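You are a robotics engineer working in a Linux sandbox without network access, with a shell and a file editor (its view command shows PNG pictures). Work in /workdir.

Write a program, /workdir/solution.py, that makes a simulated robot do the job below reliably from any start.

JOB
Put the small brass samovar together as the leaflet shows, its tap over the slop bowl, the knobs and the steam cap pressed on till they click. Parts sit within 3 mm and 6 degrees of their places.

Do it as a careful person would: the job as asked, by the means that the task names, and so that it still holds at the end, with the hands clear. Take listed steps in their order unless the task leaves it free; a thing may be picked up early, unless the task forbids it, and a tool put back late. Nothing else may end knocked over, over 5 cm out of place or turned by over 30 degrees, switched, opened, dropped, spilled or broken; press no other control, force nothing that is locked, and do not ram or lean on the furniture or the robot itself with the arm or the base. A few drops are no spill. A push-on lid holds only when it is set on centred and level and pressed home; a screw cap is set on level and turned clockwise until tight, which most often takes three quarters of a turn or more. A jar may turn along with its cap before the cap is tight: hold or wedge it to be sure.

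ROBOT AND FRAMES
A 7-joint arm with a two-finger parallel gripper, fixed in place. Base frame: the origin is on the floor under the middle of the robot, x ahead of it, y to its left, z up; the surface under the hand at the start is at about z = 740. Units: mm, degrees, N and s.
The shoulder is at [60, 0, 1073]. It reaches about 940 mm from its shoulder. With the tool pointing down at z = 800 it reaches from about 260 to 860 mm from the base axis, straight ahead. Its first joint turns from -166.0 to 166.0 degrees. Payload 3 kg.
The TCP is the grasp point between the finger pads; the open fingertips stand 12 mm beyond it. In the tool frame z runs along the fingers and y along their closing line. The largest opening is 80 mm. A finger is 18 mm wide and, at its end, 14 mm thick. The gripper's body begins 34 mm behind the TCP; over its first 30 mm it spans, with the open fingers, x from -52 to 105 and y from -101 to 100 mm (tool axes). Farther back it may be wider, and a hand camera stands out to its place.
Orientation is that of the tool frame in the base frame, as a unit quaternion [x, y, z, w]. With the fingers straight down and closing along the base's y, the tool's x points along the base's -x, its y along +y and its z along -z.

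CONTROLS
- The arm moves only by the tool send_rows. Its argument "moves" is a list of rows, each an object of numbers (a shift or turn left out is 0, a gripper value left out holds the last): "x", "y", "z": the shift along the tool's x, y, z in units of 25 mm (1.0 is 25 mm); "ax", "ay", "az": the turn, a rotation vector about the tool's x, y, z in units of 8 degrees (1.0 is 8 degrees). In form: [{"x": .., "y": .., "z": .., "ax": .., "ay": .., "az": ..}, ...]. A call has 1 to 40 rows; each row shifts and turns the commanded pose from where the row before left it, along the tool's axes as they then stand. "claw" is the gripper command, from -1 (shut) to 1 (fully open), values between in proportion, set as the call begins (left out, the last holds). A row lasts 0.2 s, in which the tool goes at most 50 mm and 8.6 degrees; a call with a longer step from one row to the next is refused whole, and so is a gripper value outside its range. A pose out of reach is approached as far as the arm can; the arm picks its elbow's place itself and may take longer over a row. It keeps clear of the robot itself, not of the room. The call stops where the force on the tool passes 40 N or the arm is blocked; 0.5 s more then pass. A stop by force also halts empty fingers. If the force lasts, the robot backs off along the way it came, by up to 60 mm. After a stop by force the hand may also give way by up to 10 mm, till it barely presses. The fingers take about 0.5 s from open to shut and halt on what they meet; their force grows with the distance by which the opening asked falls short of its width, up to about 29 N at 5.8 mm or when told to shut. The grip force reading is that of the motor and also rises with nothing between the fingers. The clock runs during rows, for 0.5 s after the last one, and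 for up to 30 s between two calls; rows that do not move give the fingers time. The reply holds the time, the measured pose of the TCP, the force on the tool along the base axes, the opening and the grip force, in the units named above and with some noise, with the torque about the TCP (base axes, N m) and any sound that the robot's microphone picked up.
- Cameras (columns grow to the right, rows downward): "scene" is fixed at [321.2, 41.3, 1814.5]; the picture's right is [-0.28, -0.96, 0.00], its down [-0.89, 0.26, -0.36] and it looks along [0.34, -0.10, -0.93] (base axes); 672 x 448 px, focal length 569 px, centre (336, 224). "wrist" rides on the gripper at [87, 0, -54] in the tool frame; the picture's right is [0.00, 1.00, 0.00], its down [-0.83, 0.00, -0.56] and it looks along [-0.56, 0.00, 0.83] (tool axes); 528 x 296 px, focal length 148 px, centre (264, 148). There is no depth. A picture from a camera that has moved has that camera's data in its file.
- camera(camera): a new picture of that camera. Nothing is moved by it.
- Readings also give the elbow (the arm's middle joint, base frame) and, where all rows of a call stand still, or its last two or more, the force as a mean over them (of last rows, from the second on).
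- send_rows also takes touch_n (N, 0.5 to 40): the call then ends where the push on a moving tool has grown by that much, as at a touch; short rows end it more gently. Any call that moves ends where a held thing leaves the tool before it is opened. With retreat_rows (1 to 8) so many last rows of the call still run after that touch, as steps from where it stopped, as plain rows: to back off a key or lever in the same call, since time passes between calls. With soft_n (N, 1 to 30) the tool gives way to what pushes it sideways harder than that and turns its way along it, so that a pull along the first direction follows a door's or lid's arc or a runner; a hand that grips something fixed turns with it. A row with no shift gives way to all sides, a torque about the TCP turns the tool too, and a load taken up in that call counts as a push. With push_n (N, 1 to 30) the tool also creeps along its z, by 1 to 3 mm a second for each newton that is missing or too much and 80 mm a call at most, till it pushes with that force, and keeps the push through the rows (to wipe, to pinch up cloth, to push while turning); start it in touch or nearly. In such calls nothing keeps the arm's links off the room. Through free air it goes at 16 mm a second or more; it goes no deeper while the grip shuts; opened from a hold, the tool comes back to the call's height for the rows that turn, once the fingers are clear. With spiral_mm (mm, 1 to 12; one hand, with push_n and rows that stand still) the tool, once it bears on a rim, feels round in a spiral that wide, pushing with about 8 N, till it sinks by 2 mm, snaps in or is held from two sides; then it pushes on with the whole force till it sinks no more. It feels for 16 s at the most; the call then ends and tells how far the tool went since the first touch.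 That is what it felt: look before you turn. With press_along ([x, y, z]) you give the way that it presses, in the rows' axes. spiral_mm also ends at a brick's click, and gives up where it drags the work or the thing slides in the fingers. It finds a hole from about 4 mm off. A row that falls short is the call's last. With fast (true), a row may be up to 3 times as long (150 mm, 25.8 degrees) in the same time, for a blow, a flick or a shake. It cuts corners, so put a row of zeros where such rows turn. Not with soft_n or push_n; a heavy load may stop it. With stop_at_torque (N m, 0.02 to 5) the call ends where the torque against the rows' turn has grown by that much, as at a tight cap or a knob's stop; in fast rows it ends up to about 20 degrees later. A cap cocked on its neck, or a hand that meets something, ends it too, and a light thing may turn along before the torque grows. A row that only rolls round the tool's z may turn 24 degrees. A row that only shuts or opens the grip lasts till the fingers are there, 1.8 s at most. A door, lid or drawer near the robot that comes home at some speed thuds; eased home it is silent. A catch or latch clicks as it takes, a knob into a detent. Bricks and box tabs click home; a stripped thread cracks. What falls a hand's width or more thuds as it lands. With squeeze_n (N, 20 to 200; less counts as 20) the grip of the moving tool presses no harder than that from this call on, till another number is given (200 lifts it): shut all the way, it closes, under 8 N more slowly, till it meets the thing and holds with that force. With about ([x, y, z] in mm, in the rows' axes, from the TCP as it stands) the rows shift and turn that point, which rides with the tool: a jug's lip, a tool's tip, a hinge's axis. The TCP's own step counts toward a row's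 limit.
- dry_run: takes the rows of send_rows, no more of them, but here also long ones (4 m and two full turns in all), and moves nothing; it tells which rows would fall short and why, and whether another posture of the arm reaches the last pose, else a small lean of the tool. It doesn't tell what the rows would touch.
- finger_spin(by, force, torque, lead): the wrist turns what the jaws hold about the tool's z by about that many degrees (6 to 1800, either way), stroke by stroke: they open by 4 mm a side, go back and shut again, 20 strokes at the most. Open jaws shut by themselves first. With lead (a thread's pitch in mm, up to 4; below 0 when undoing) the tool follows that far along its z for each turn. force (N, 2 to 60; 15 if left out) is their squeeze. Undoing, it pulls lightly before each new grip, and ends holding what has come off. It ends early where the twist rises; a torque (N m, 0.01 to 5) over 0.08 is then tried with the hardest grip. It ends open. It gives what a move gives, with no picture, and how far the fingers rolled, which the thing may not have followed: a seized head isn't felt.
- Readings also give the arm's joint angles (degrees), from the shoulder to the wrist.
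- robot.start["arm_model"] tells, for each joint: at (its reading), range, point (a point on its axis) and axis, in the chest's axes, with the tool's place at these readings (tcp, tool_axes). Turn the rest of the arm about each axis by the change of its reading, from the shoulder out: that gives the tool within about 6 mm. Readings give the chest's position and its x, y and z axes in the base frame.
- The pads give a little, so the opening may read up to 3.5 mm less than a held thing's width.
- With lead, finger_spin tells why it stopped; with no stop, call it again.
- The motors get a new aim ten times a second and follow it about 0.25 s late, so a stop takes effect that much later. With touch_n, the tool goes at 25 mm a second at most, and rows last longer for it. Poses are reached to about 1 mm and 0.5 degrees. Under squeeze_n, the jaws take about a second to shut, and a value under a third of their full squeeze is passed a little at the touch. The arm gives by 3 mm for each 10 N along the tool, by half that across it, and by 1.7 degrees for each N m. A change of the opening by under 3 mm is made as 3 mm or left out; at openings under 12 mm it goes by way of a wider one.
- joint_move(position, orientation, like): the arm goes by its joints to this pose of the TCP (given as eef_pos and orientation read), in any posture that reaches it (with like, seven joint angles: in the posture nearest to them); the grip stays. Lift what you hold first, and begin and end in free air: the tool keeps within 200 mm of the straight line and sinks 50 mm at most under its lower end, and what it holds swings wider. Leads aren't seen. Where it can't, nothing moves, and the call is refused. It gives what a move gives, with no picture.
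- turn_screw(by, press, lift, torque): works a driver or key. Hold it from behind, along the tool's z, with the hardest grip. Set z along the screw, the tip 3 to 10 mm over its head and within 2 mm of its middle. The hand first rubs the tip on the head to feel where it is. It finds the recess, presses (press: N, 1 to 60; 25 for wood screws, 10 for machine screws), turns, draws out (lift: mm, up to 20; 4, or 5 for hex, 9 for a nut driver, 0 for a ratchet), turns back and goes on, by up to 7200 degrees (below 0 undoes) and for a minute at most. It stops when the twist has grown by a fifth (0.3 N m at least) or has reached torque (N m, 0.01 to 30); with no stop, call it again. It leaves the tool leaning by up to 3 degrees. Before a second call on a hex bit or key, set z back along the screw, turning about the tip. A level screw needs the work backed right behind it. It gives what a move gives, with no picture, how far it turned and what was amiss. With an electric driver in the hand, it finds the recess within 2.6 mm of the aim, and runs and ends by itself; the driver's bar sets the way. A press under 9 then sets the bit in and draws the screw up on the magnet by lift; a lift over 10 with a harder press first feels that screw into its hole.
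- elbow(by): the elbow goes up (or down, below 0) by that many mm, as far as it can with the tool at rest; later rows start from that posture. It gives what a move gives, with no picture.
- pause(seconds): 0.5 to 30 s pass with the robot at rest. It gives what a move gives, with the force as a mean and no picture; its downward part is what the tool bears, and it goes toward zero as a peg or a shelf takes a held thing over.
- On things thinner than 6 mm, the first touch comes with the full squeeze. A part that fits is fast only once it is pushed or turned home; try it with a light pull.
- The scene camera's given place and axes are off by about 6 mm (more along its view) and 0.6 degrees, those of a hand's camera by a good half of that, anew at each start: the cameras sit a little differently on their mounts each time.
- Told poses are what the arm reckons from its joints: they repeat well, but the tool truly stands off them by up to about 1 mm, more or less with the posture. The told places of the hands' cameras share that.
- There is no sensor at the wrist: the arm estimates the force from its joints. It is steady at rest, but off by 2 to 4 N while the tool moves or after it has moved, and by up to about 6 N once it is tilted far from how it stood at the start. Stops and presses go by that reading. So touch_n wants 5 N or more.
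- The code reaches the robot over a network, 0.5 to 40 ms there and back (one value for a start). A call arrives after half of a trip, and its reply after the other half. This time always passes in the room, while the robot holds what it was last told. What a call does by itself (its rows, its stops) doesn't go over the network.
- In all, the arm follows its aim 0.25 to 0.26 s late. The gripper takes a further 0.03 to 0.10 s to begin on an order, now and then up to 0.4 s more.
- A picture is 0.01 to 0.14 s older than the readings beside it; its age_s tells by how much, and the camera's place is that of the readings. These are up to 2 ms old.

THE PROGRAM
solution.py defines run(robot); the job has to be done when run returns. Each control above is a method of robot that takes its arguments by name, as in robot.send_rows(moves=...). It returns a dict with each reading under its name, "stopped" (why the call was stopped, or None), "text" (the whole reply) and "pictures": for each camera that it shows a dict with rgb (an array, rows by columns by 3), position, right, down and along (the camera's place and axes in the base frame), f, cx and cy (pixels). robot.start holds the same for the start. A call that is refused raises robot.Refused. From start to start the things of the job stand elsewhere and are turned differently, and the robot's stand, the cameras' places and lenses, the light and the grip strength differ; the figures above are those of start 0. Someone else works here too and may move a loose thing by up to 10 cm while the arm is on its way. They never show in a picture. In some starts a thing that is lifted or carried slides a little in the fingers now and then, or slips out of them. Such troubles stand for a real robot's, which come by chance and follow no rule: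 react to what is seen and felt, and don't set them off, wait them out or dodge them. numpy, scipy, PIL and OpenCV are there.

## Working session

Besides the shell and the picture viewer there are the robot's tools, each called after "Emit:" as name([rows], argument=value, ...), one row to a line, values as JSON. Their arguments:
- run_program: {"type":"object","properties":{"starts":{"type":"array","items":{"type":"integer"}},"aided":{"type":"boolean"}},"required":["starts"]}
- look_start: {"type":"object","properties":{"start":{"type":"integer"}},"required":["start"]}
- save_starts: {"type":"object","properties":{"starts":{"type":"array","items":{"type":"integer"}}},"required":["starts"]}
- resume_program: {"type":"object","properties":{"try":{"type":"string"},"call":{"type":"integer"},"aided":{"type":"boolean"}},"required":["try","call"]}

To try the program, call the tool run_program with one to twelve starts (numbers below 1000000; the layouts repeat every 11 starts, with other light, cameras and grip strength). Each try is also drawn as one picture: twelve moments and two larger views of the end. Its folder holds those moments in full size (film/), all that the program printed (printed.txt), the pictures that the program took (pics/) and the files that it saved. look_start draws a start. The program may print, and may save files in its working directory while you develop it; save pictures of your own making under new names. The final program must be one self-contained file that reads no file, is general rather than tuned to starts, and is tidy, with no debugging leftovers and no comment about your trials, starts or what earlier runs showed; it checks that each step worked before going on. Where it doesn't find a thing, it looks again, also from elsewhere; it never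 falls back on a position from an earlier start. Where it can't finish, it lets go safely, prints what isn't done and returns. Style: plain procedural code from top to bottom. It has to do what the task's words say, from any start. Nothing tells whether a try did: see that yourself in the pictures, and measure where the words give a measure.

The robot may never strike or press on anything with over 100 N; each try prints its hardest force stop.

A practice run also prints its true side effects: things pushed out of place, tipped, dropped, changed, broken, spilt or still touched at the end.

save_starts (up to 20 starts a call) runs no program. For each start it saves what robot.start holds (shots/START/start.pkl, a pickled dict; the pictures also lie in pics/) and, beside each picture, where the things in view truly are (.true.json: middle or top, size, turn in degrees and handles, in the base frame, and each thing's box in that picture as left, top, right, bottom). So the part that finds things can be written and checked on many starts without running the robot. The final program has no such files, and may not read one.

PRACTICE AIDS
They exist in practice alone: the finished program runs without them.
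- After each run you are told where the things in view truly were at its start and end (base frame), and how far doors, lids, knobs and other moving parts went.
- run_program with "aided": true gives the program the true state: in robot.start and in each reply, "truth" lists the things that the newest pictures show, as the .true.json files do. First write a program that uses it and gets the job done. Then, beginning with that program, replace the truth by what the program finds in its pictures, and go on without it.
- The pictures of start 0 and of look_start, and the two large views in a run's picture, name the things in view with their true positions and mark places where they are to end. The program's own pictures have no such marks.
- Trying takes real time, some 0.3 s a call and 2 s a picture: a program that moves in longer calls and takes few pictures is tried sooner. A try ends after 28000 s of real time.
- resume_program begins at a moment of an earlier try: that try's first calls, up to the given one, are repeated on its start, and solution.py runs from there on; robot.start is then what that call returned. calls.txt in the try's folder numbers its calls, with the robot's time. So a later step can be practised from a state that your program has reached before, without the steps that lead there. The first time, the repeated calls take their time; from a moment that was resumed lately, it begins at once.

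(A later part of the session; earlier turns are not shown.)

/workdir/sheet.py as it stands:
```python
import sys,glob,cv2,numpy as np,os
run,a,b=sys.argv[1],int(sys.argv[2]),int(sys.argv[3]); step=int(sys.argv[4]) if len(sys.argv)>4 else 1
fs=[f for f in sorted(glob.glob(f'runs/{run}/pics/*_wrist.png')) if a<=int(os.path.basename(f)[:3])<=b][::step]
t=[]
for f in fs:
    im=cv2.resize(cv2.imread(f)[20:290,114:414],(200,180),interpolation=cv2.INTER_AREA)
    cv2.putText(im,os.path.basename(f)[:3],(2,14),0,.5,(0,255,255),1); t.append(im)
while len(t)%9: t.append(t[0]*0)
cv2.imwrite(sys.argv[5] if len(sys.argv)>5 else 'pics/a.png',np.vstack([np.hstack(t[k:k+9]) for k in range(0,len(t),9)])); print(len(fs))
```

View /workdir/pics/a.png

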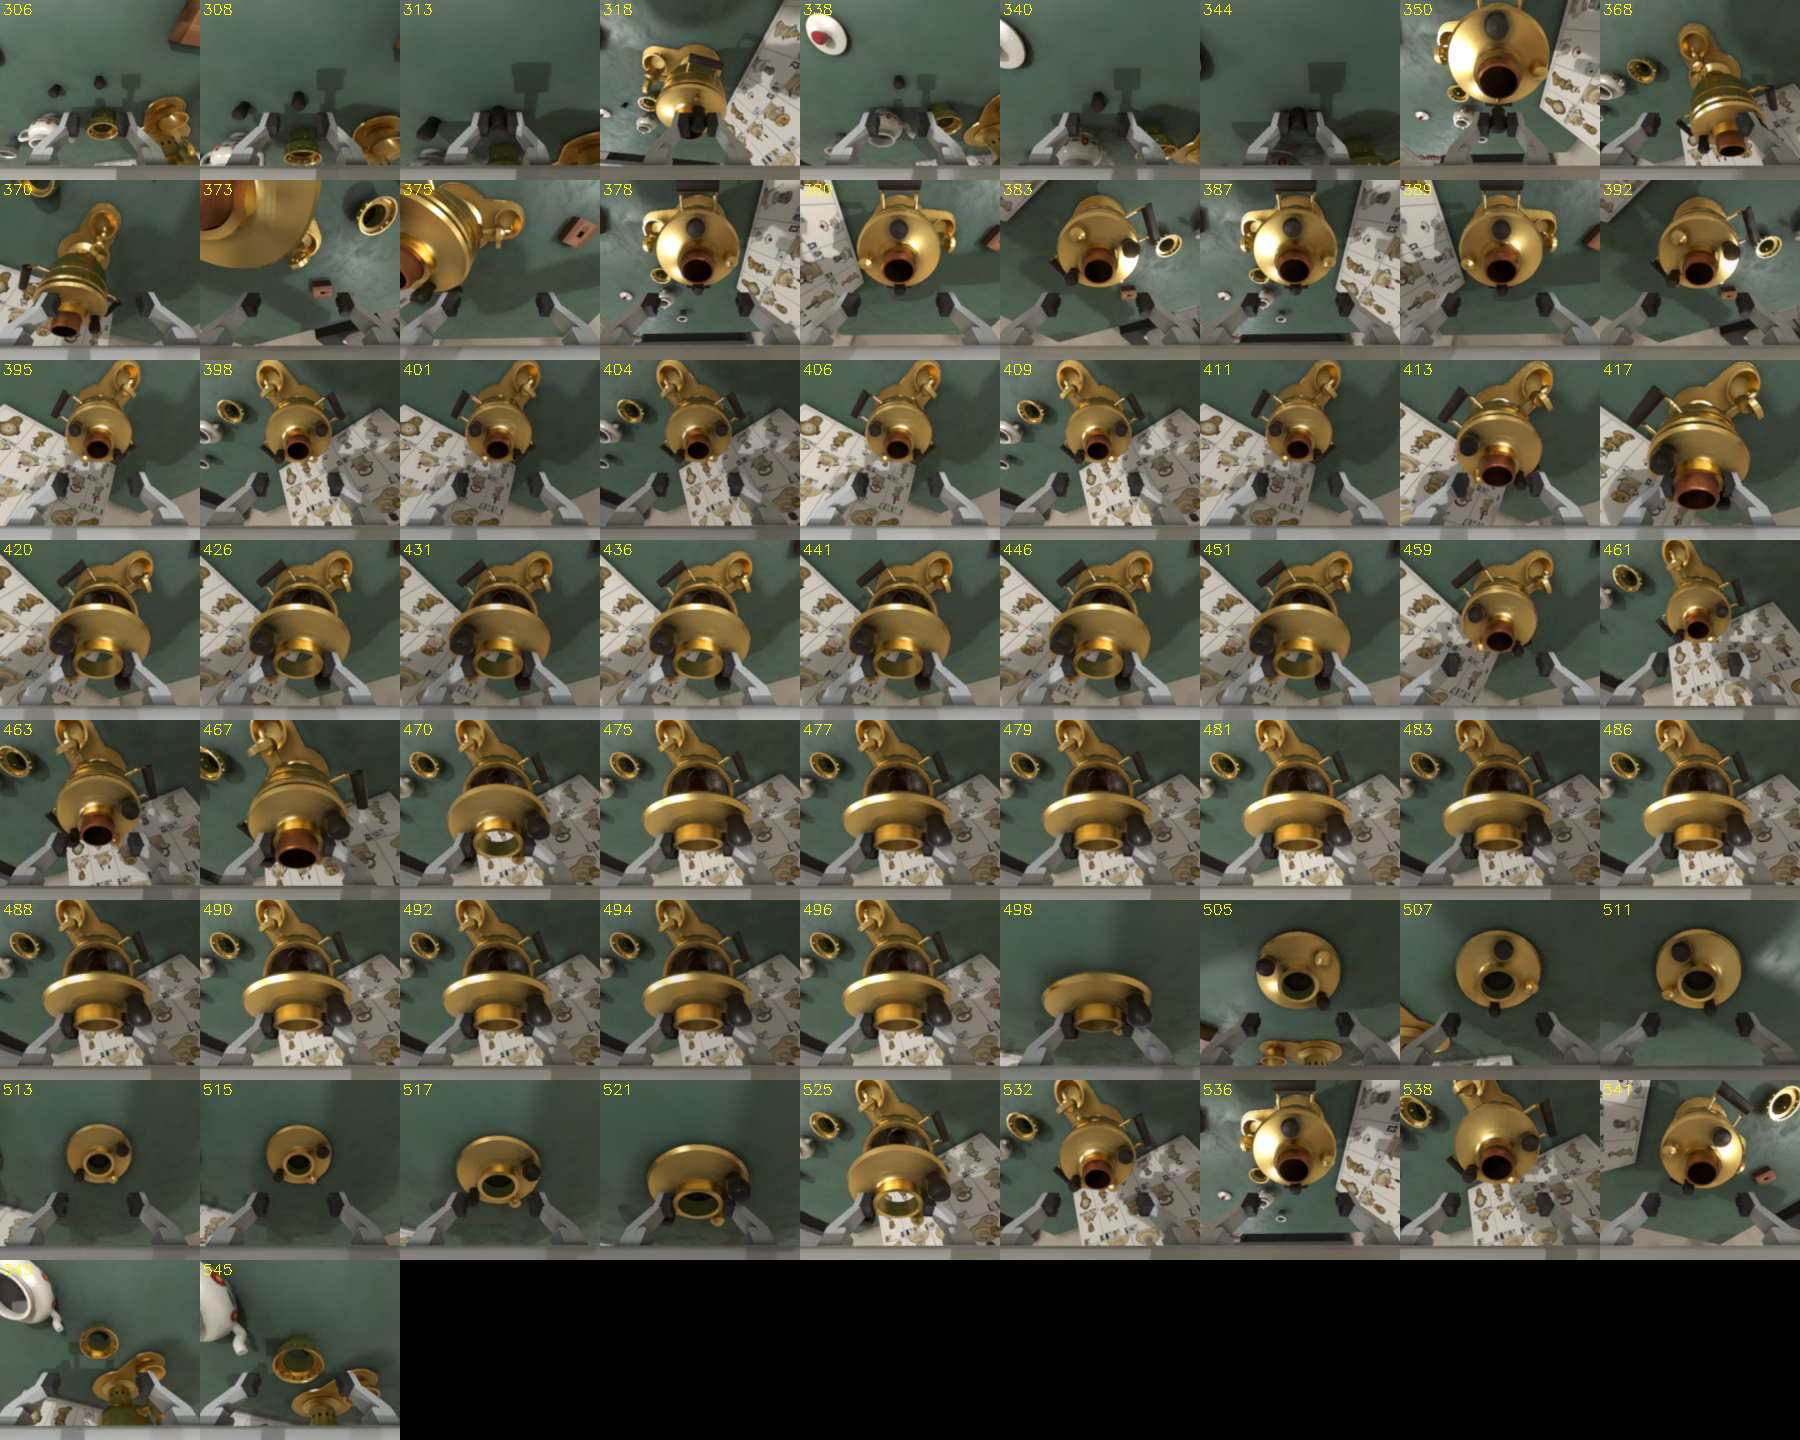

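View /workdir/pics/b.png

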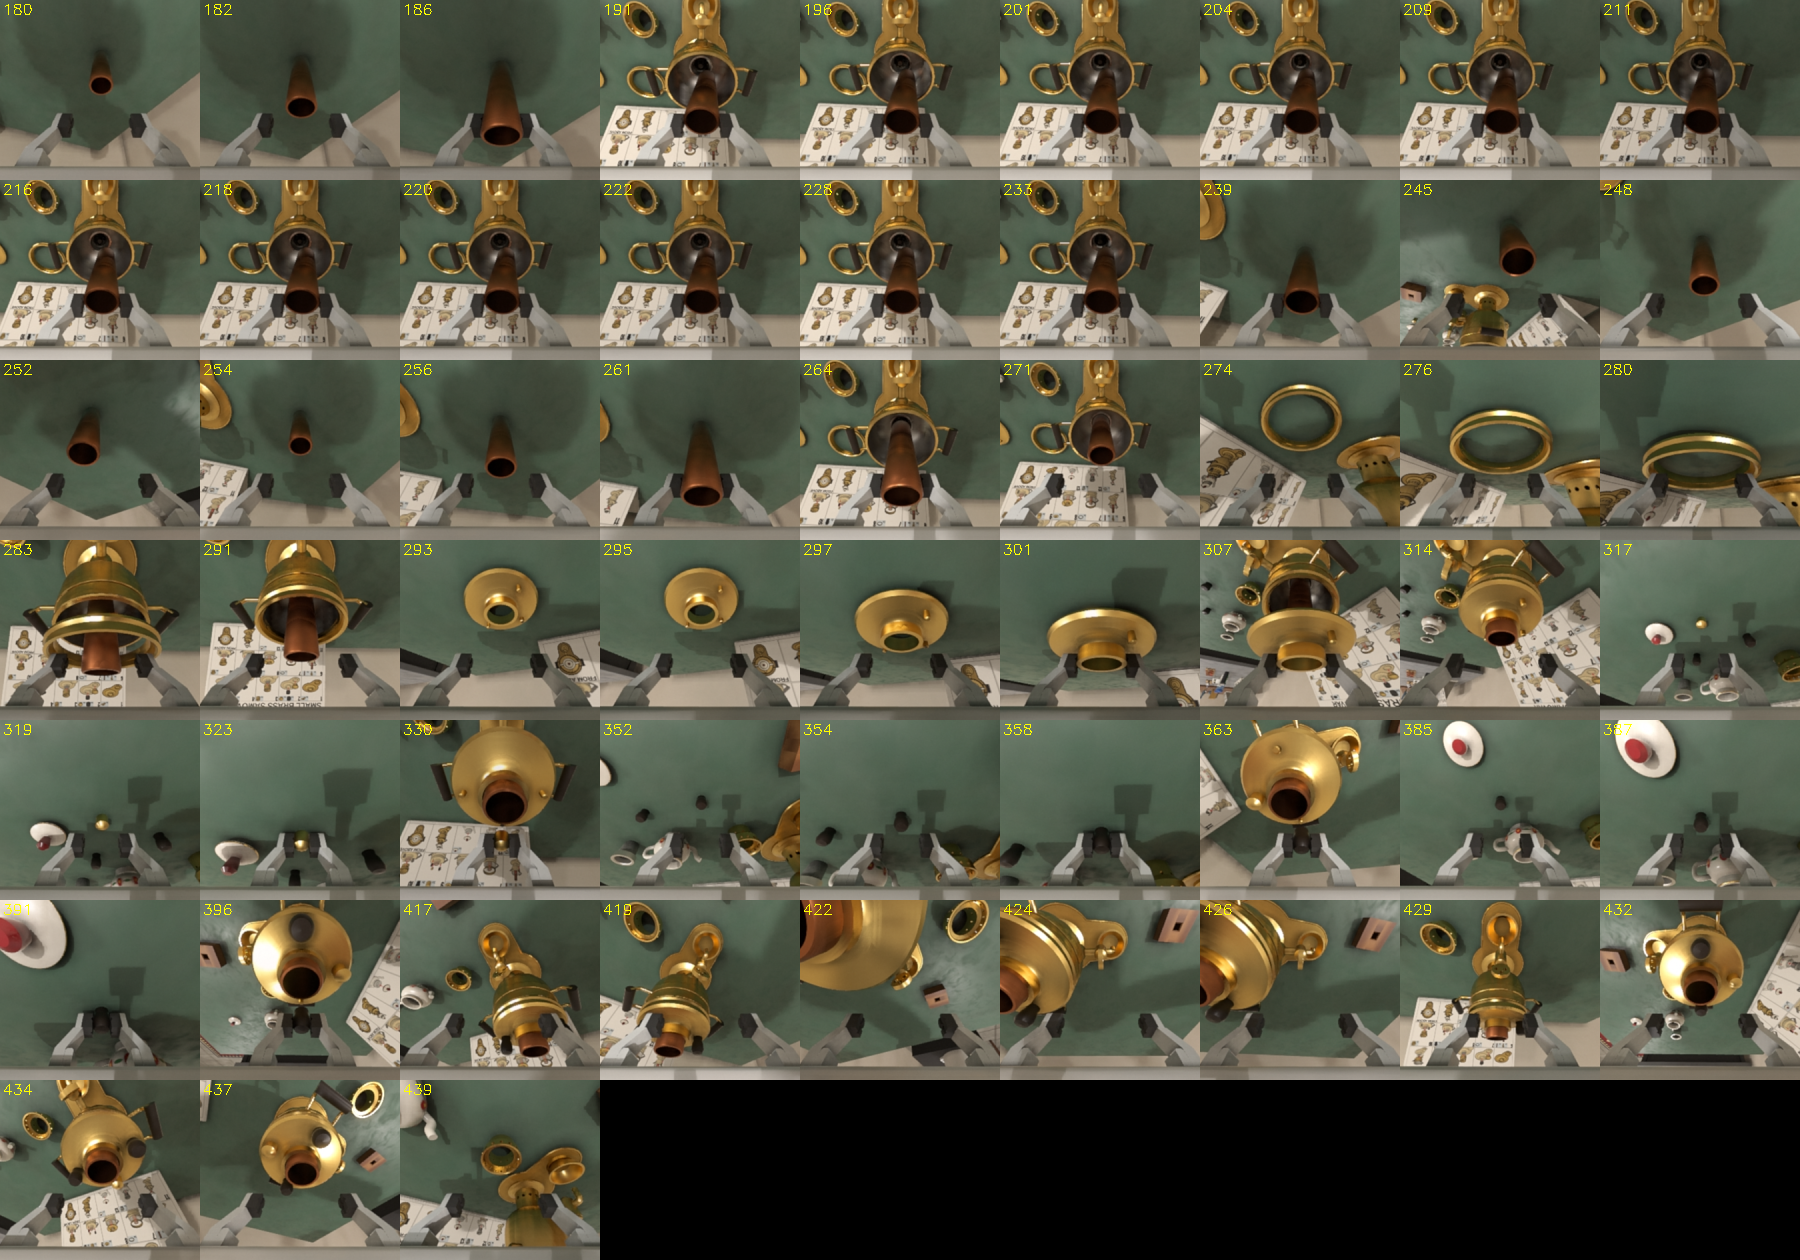

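```bash
cd /workdir && for d in runs/048_*; do echo "$d scene: $(ls $d/pics/*_scene.png | xargs -n1 basename | cut -c1-3 | tr '\n' ' ') wrist $(ls $d/pics/*_wrist.png | wc -l)"; done; grep -nE 'open\(|pickle|truth|import |print\(|imwrite|\.save' solution.py; grep -niE '#.*(trial|start [0-9]|earlier|run [0-9]|debug|todo)' solution.py; python3 sheet.py 048_start302 0 461 1 pics/a.png; python3 sheet.py 048_start303 0 305 1 pics/b.png
```

```text
runs/048_start300 scene: 000  wrist 108
runs/048_start301 scene: 000  wrist 107
runs/048_start302 scene: 000  wrist 115
runs/048_start303 scene: 000  wrist 174
runs/048_start304 scene: 000  wrist 109
runs/048_start305 scene: 000  wrist 137
runs/048_start306 scene: 000  wrist 109
runs/048_start307 scene: 000  wrist 108
runs/048_start308 scene: 000  wrist 106
runs/048_start309 scene: 000  wrist 109
runs/048_start310 scene: 000  wrist 105
7:from collections import namedtuple
8:from itertools import combinations, product
10:import cv2
11:import numpy as np
12:from scipy.sparse import coo_matrix
13:from scipy.sparse.csgraph import dijkstra
14:from scipy.spatial.transform import Rotation
1869:        print("A call was refused:", refusal)
1875:        print("Not done:", ", ".join(name for name in SEATS if name not in built))
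1152:# How far askew a part may sit before it is set in anew, and the steps after which earlier parts are looked at again.
115
78
```

View /workdir/pics/a.png

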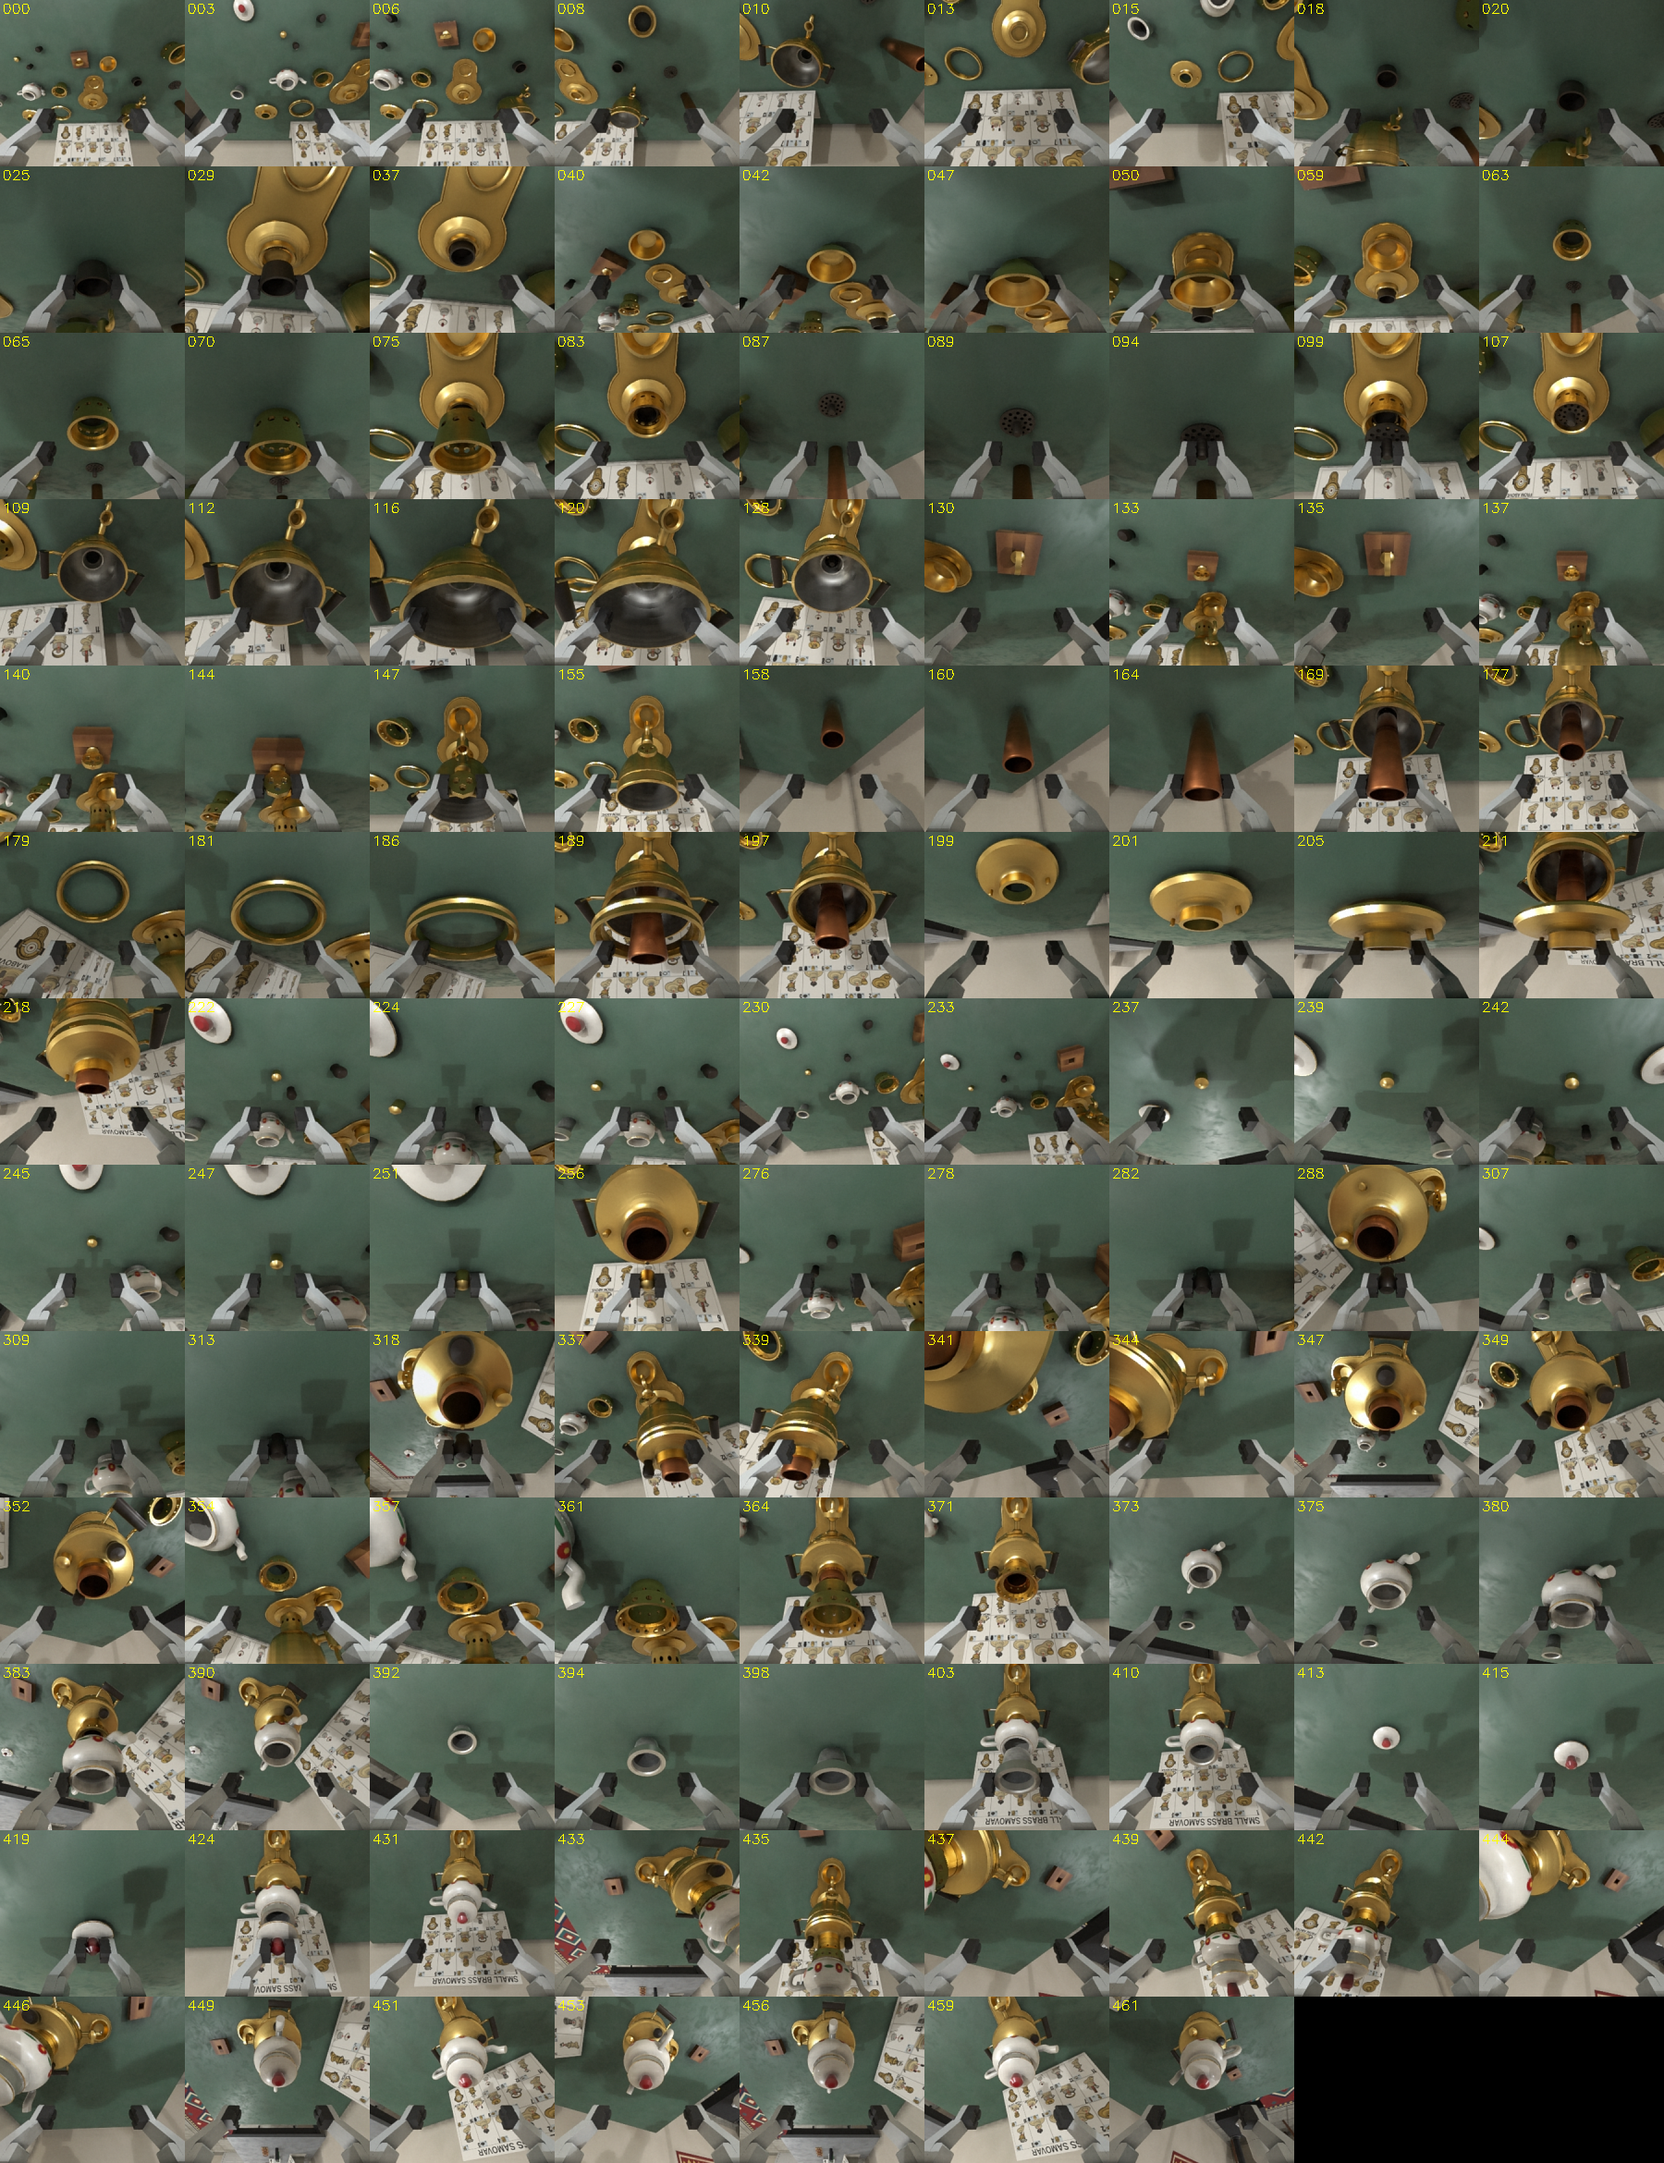

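View /workdir/pics/b.png

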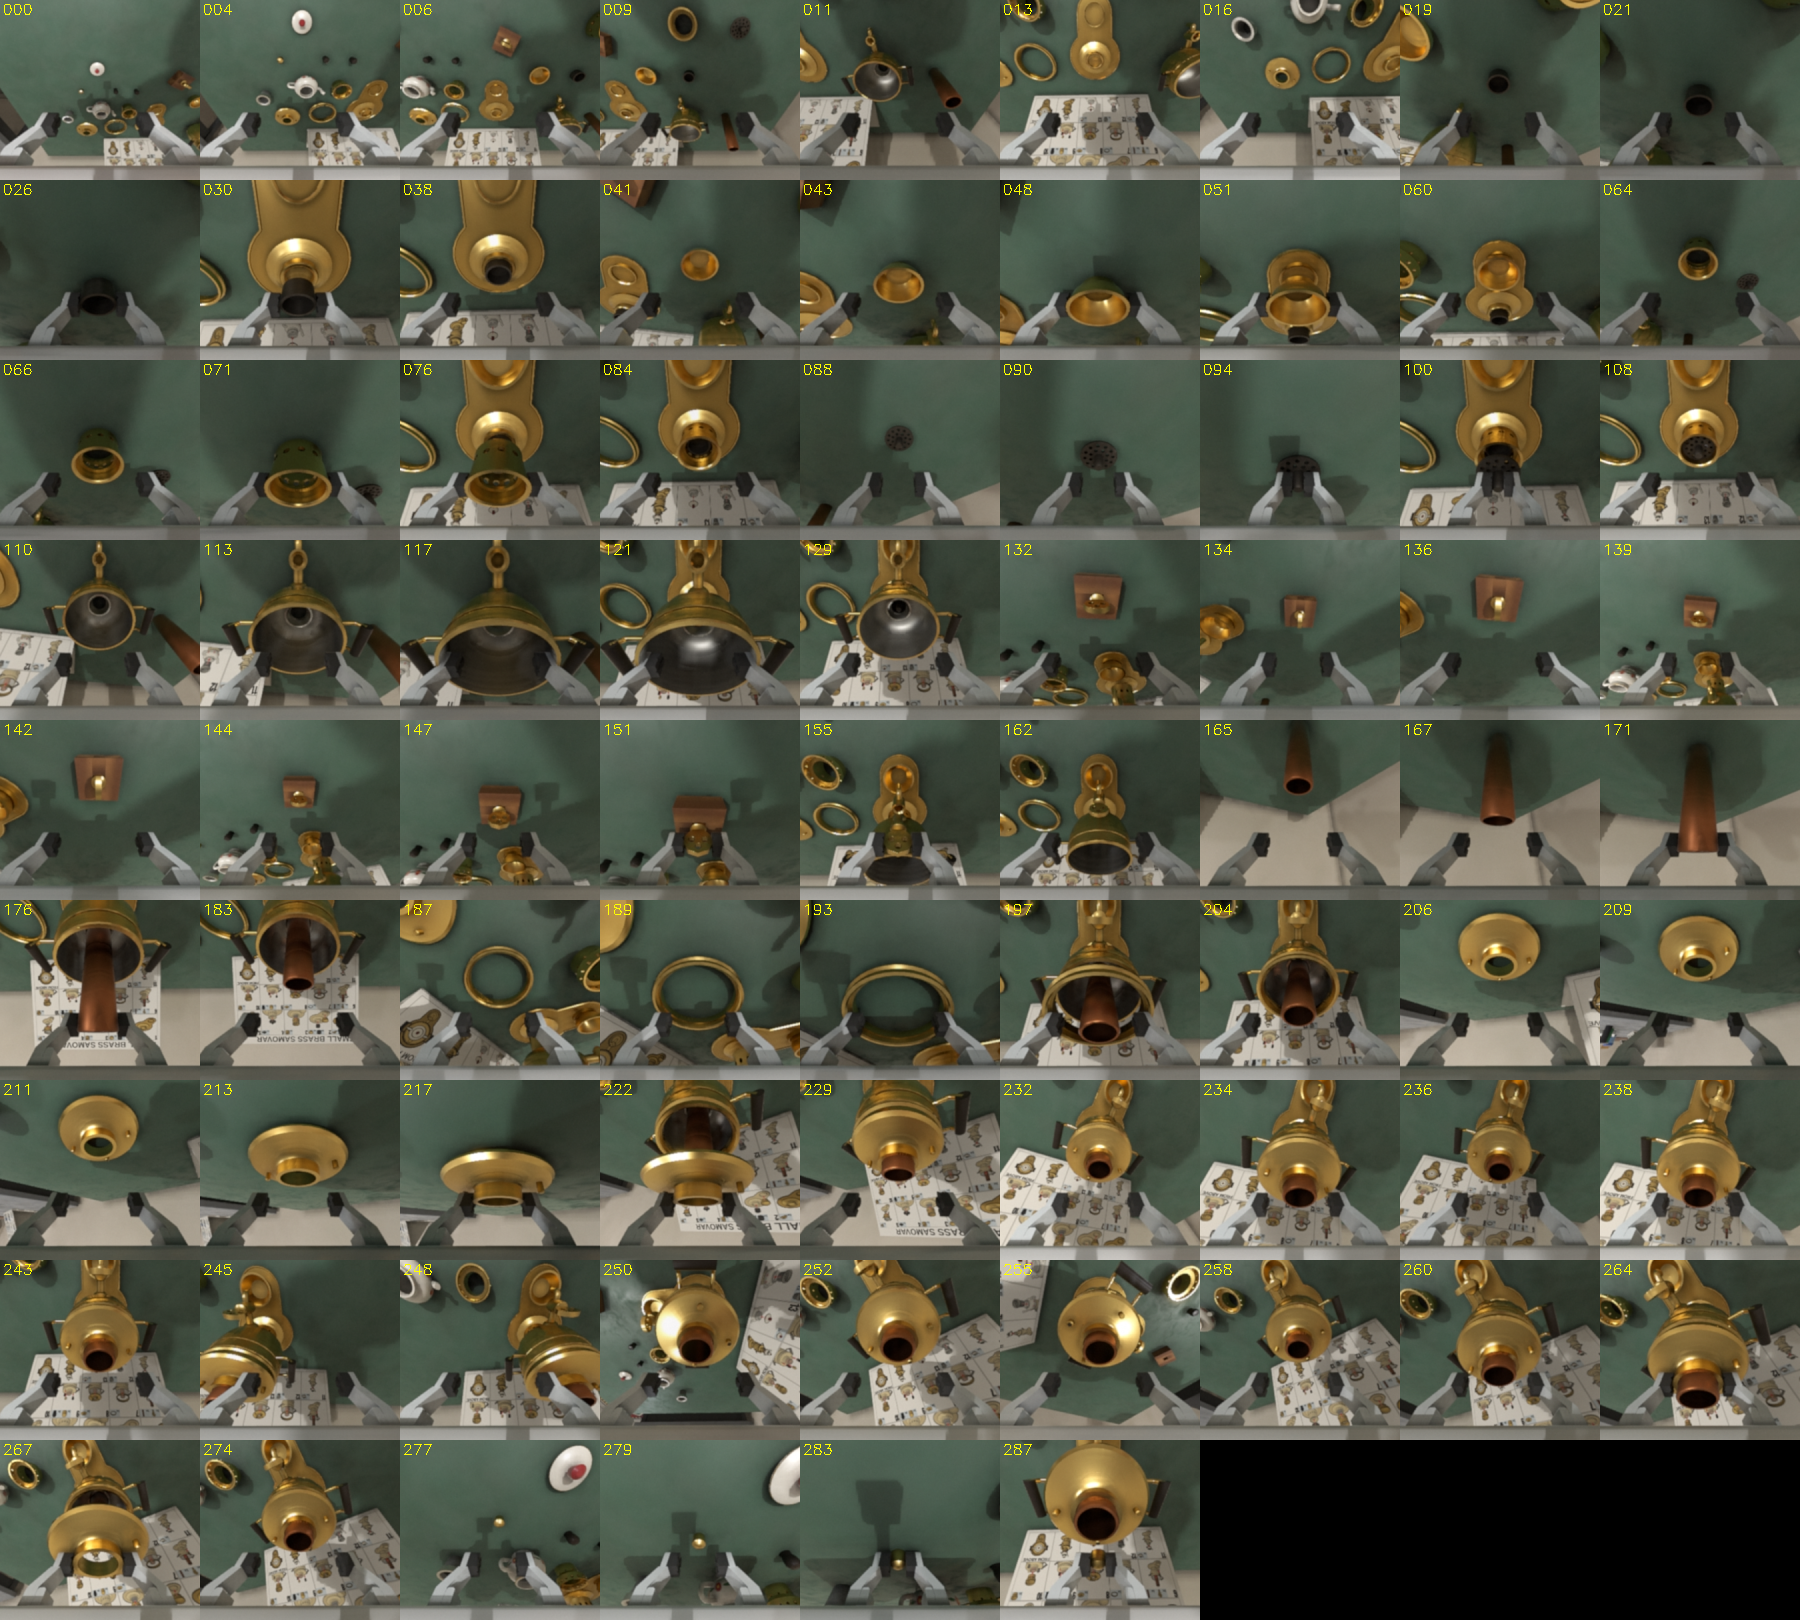

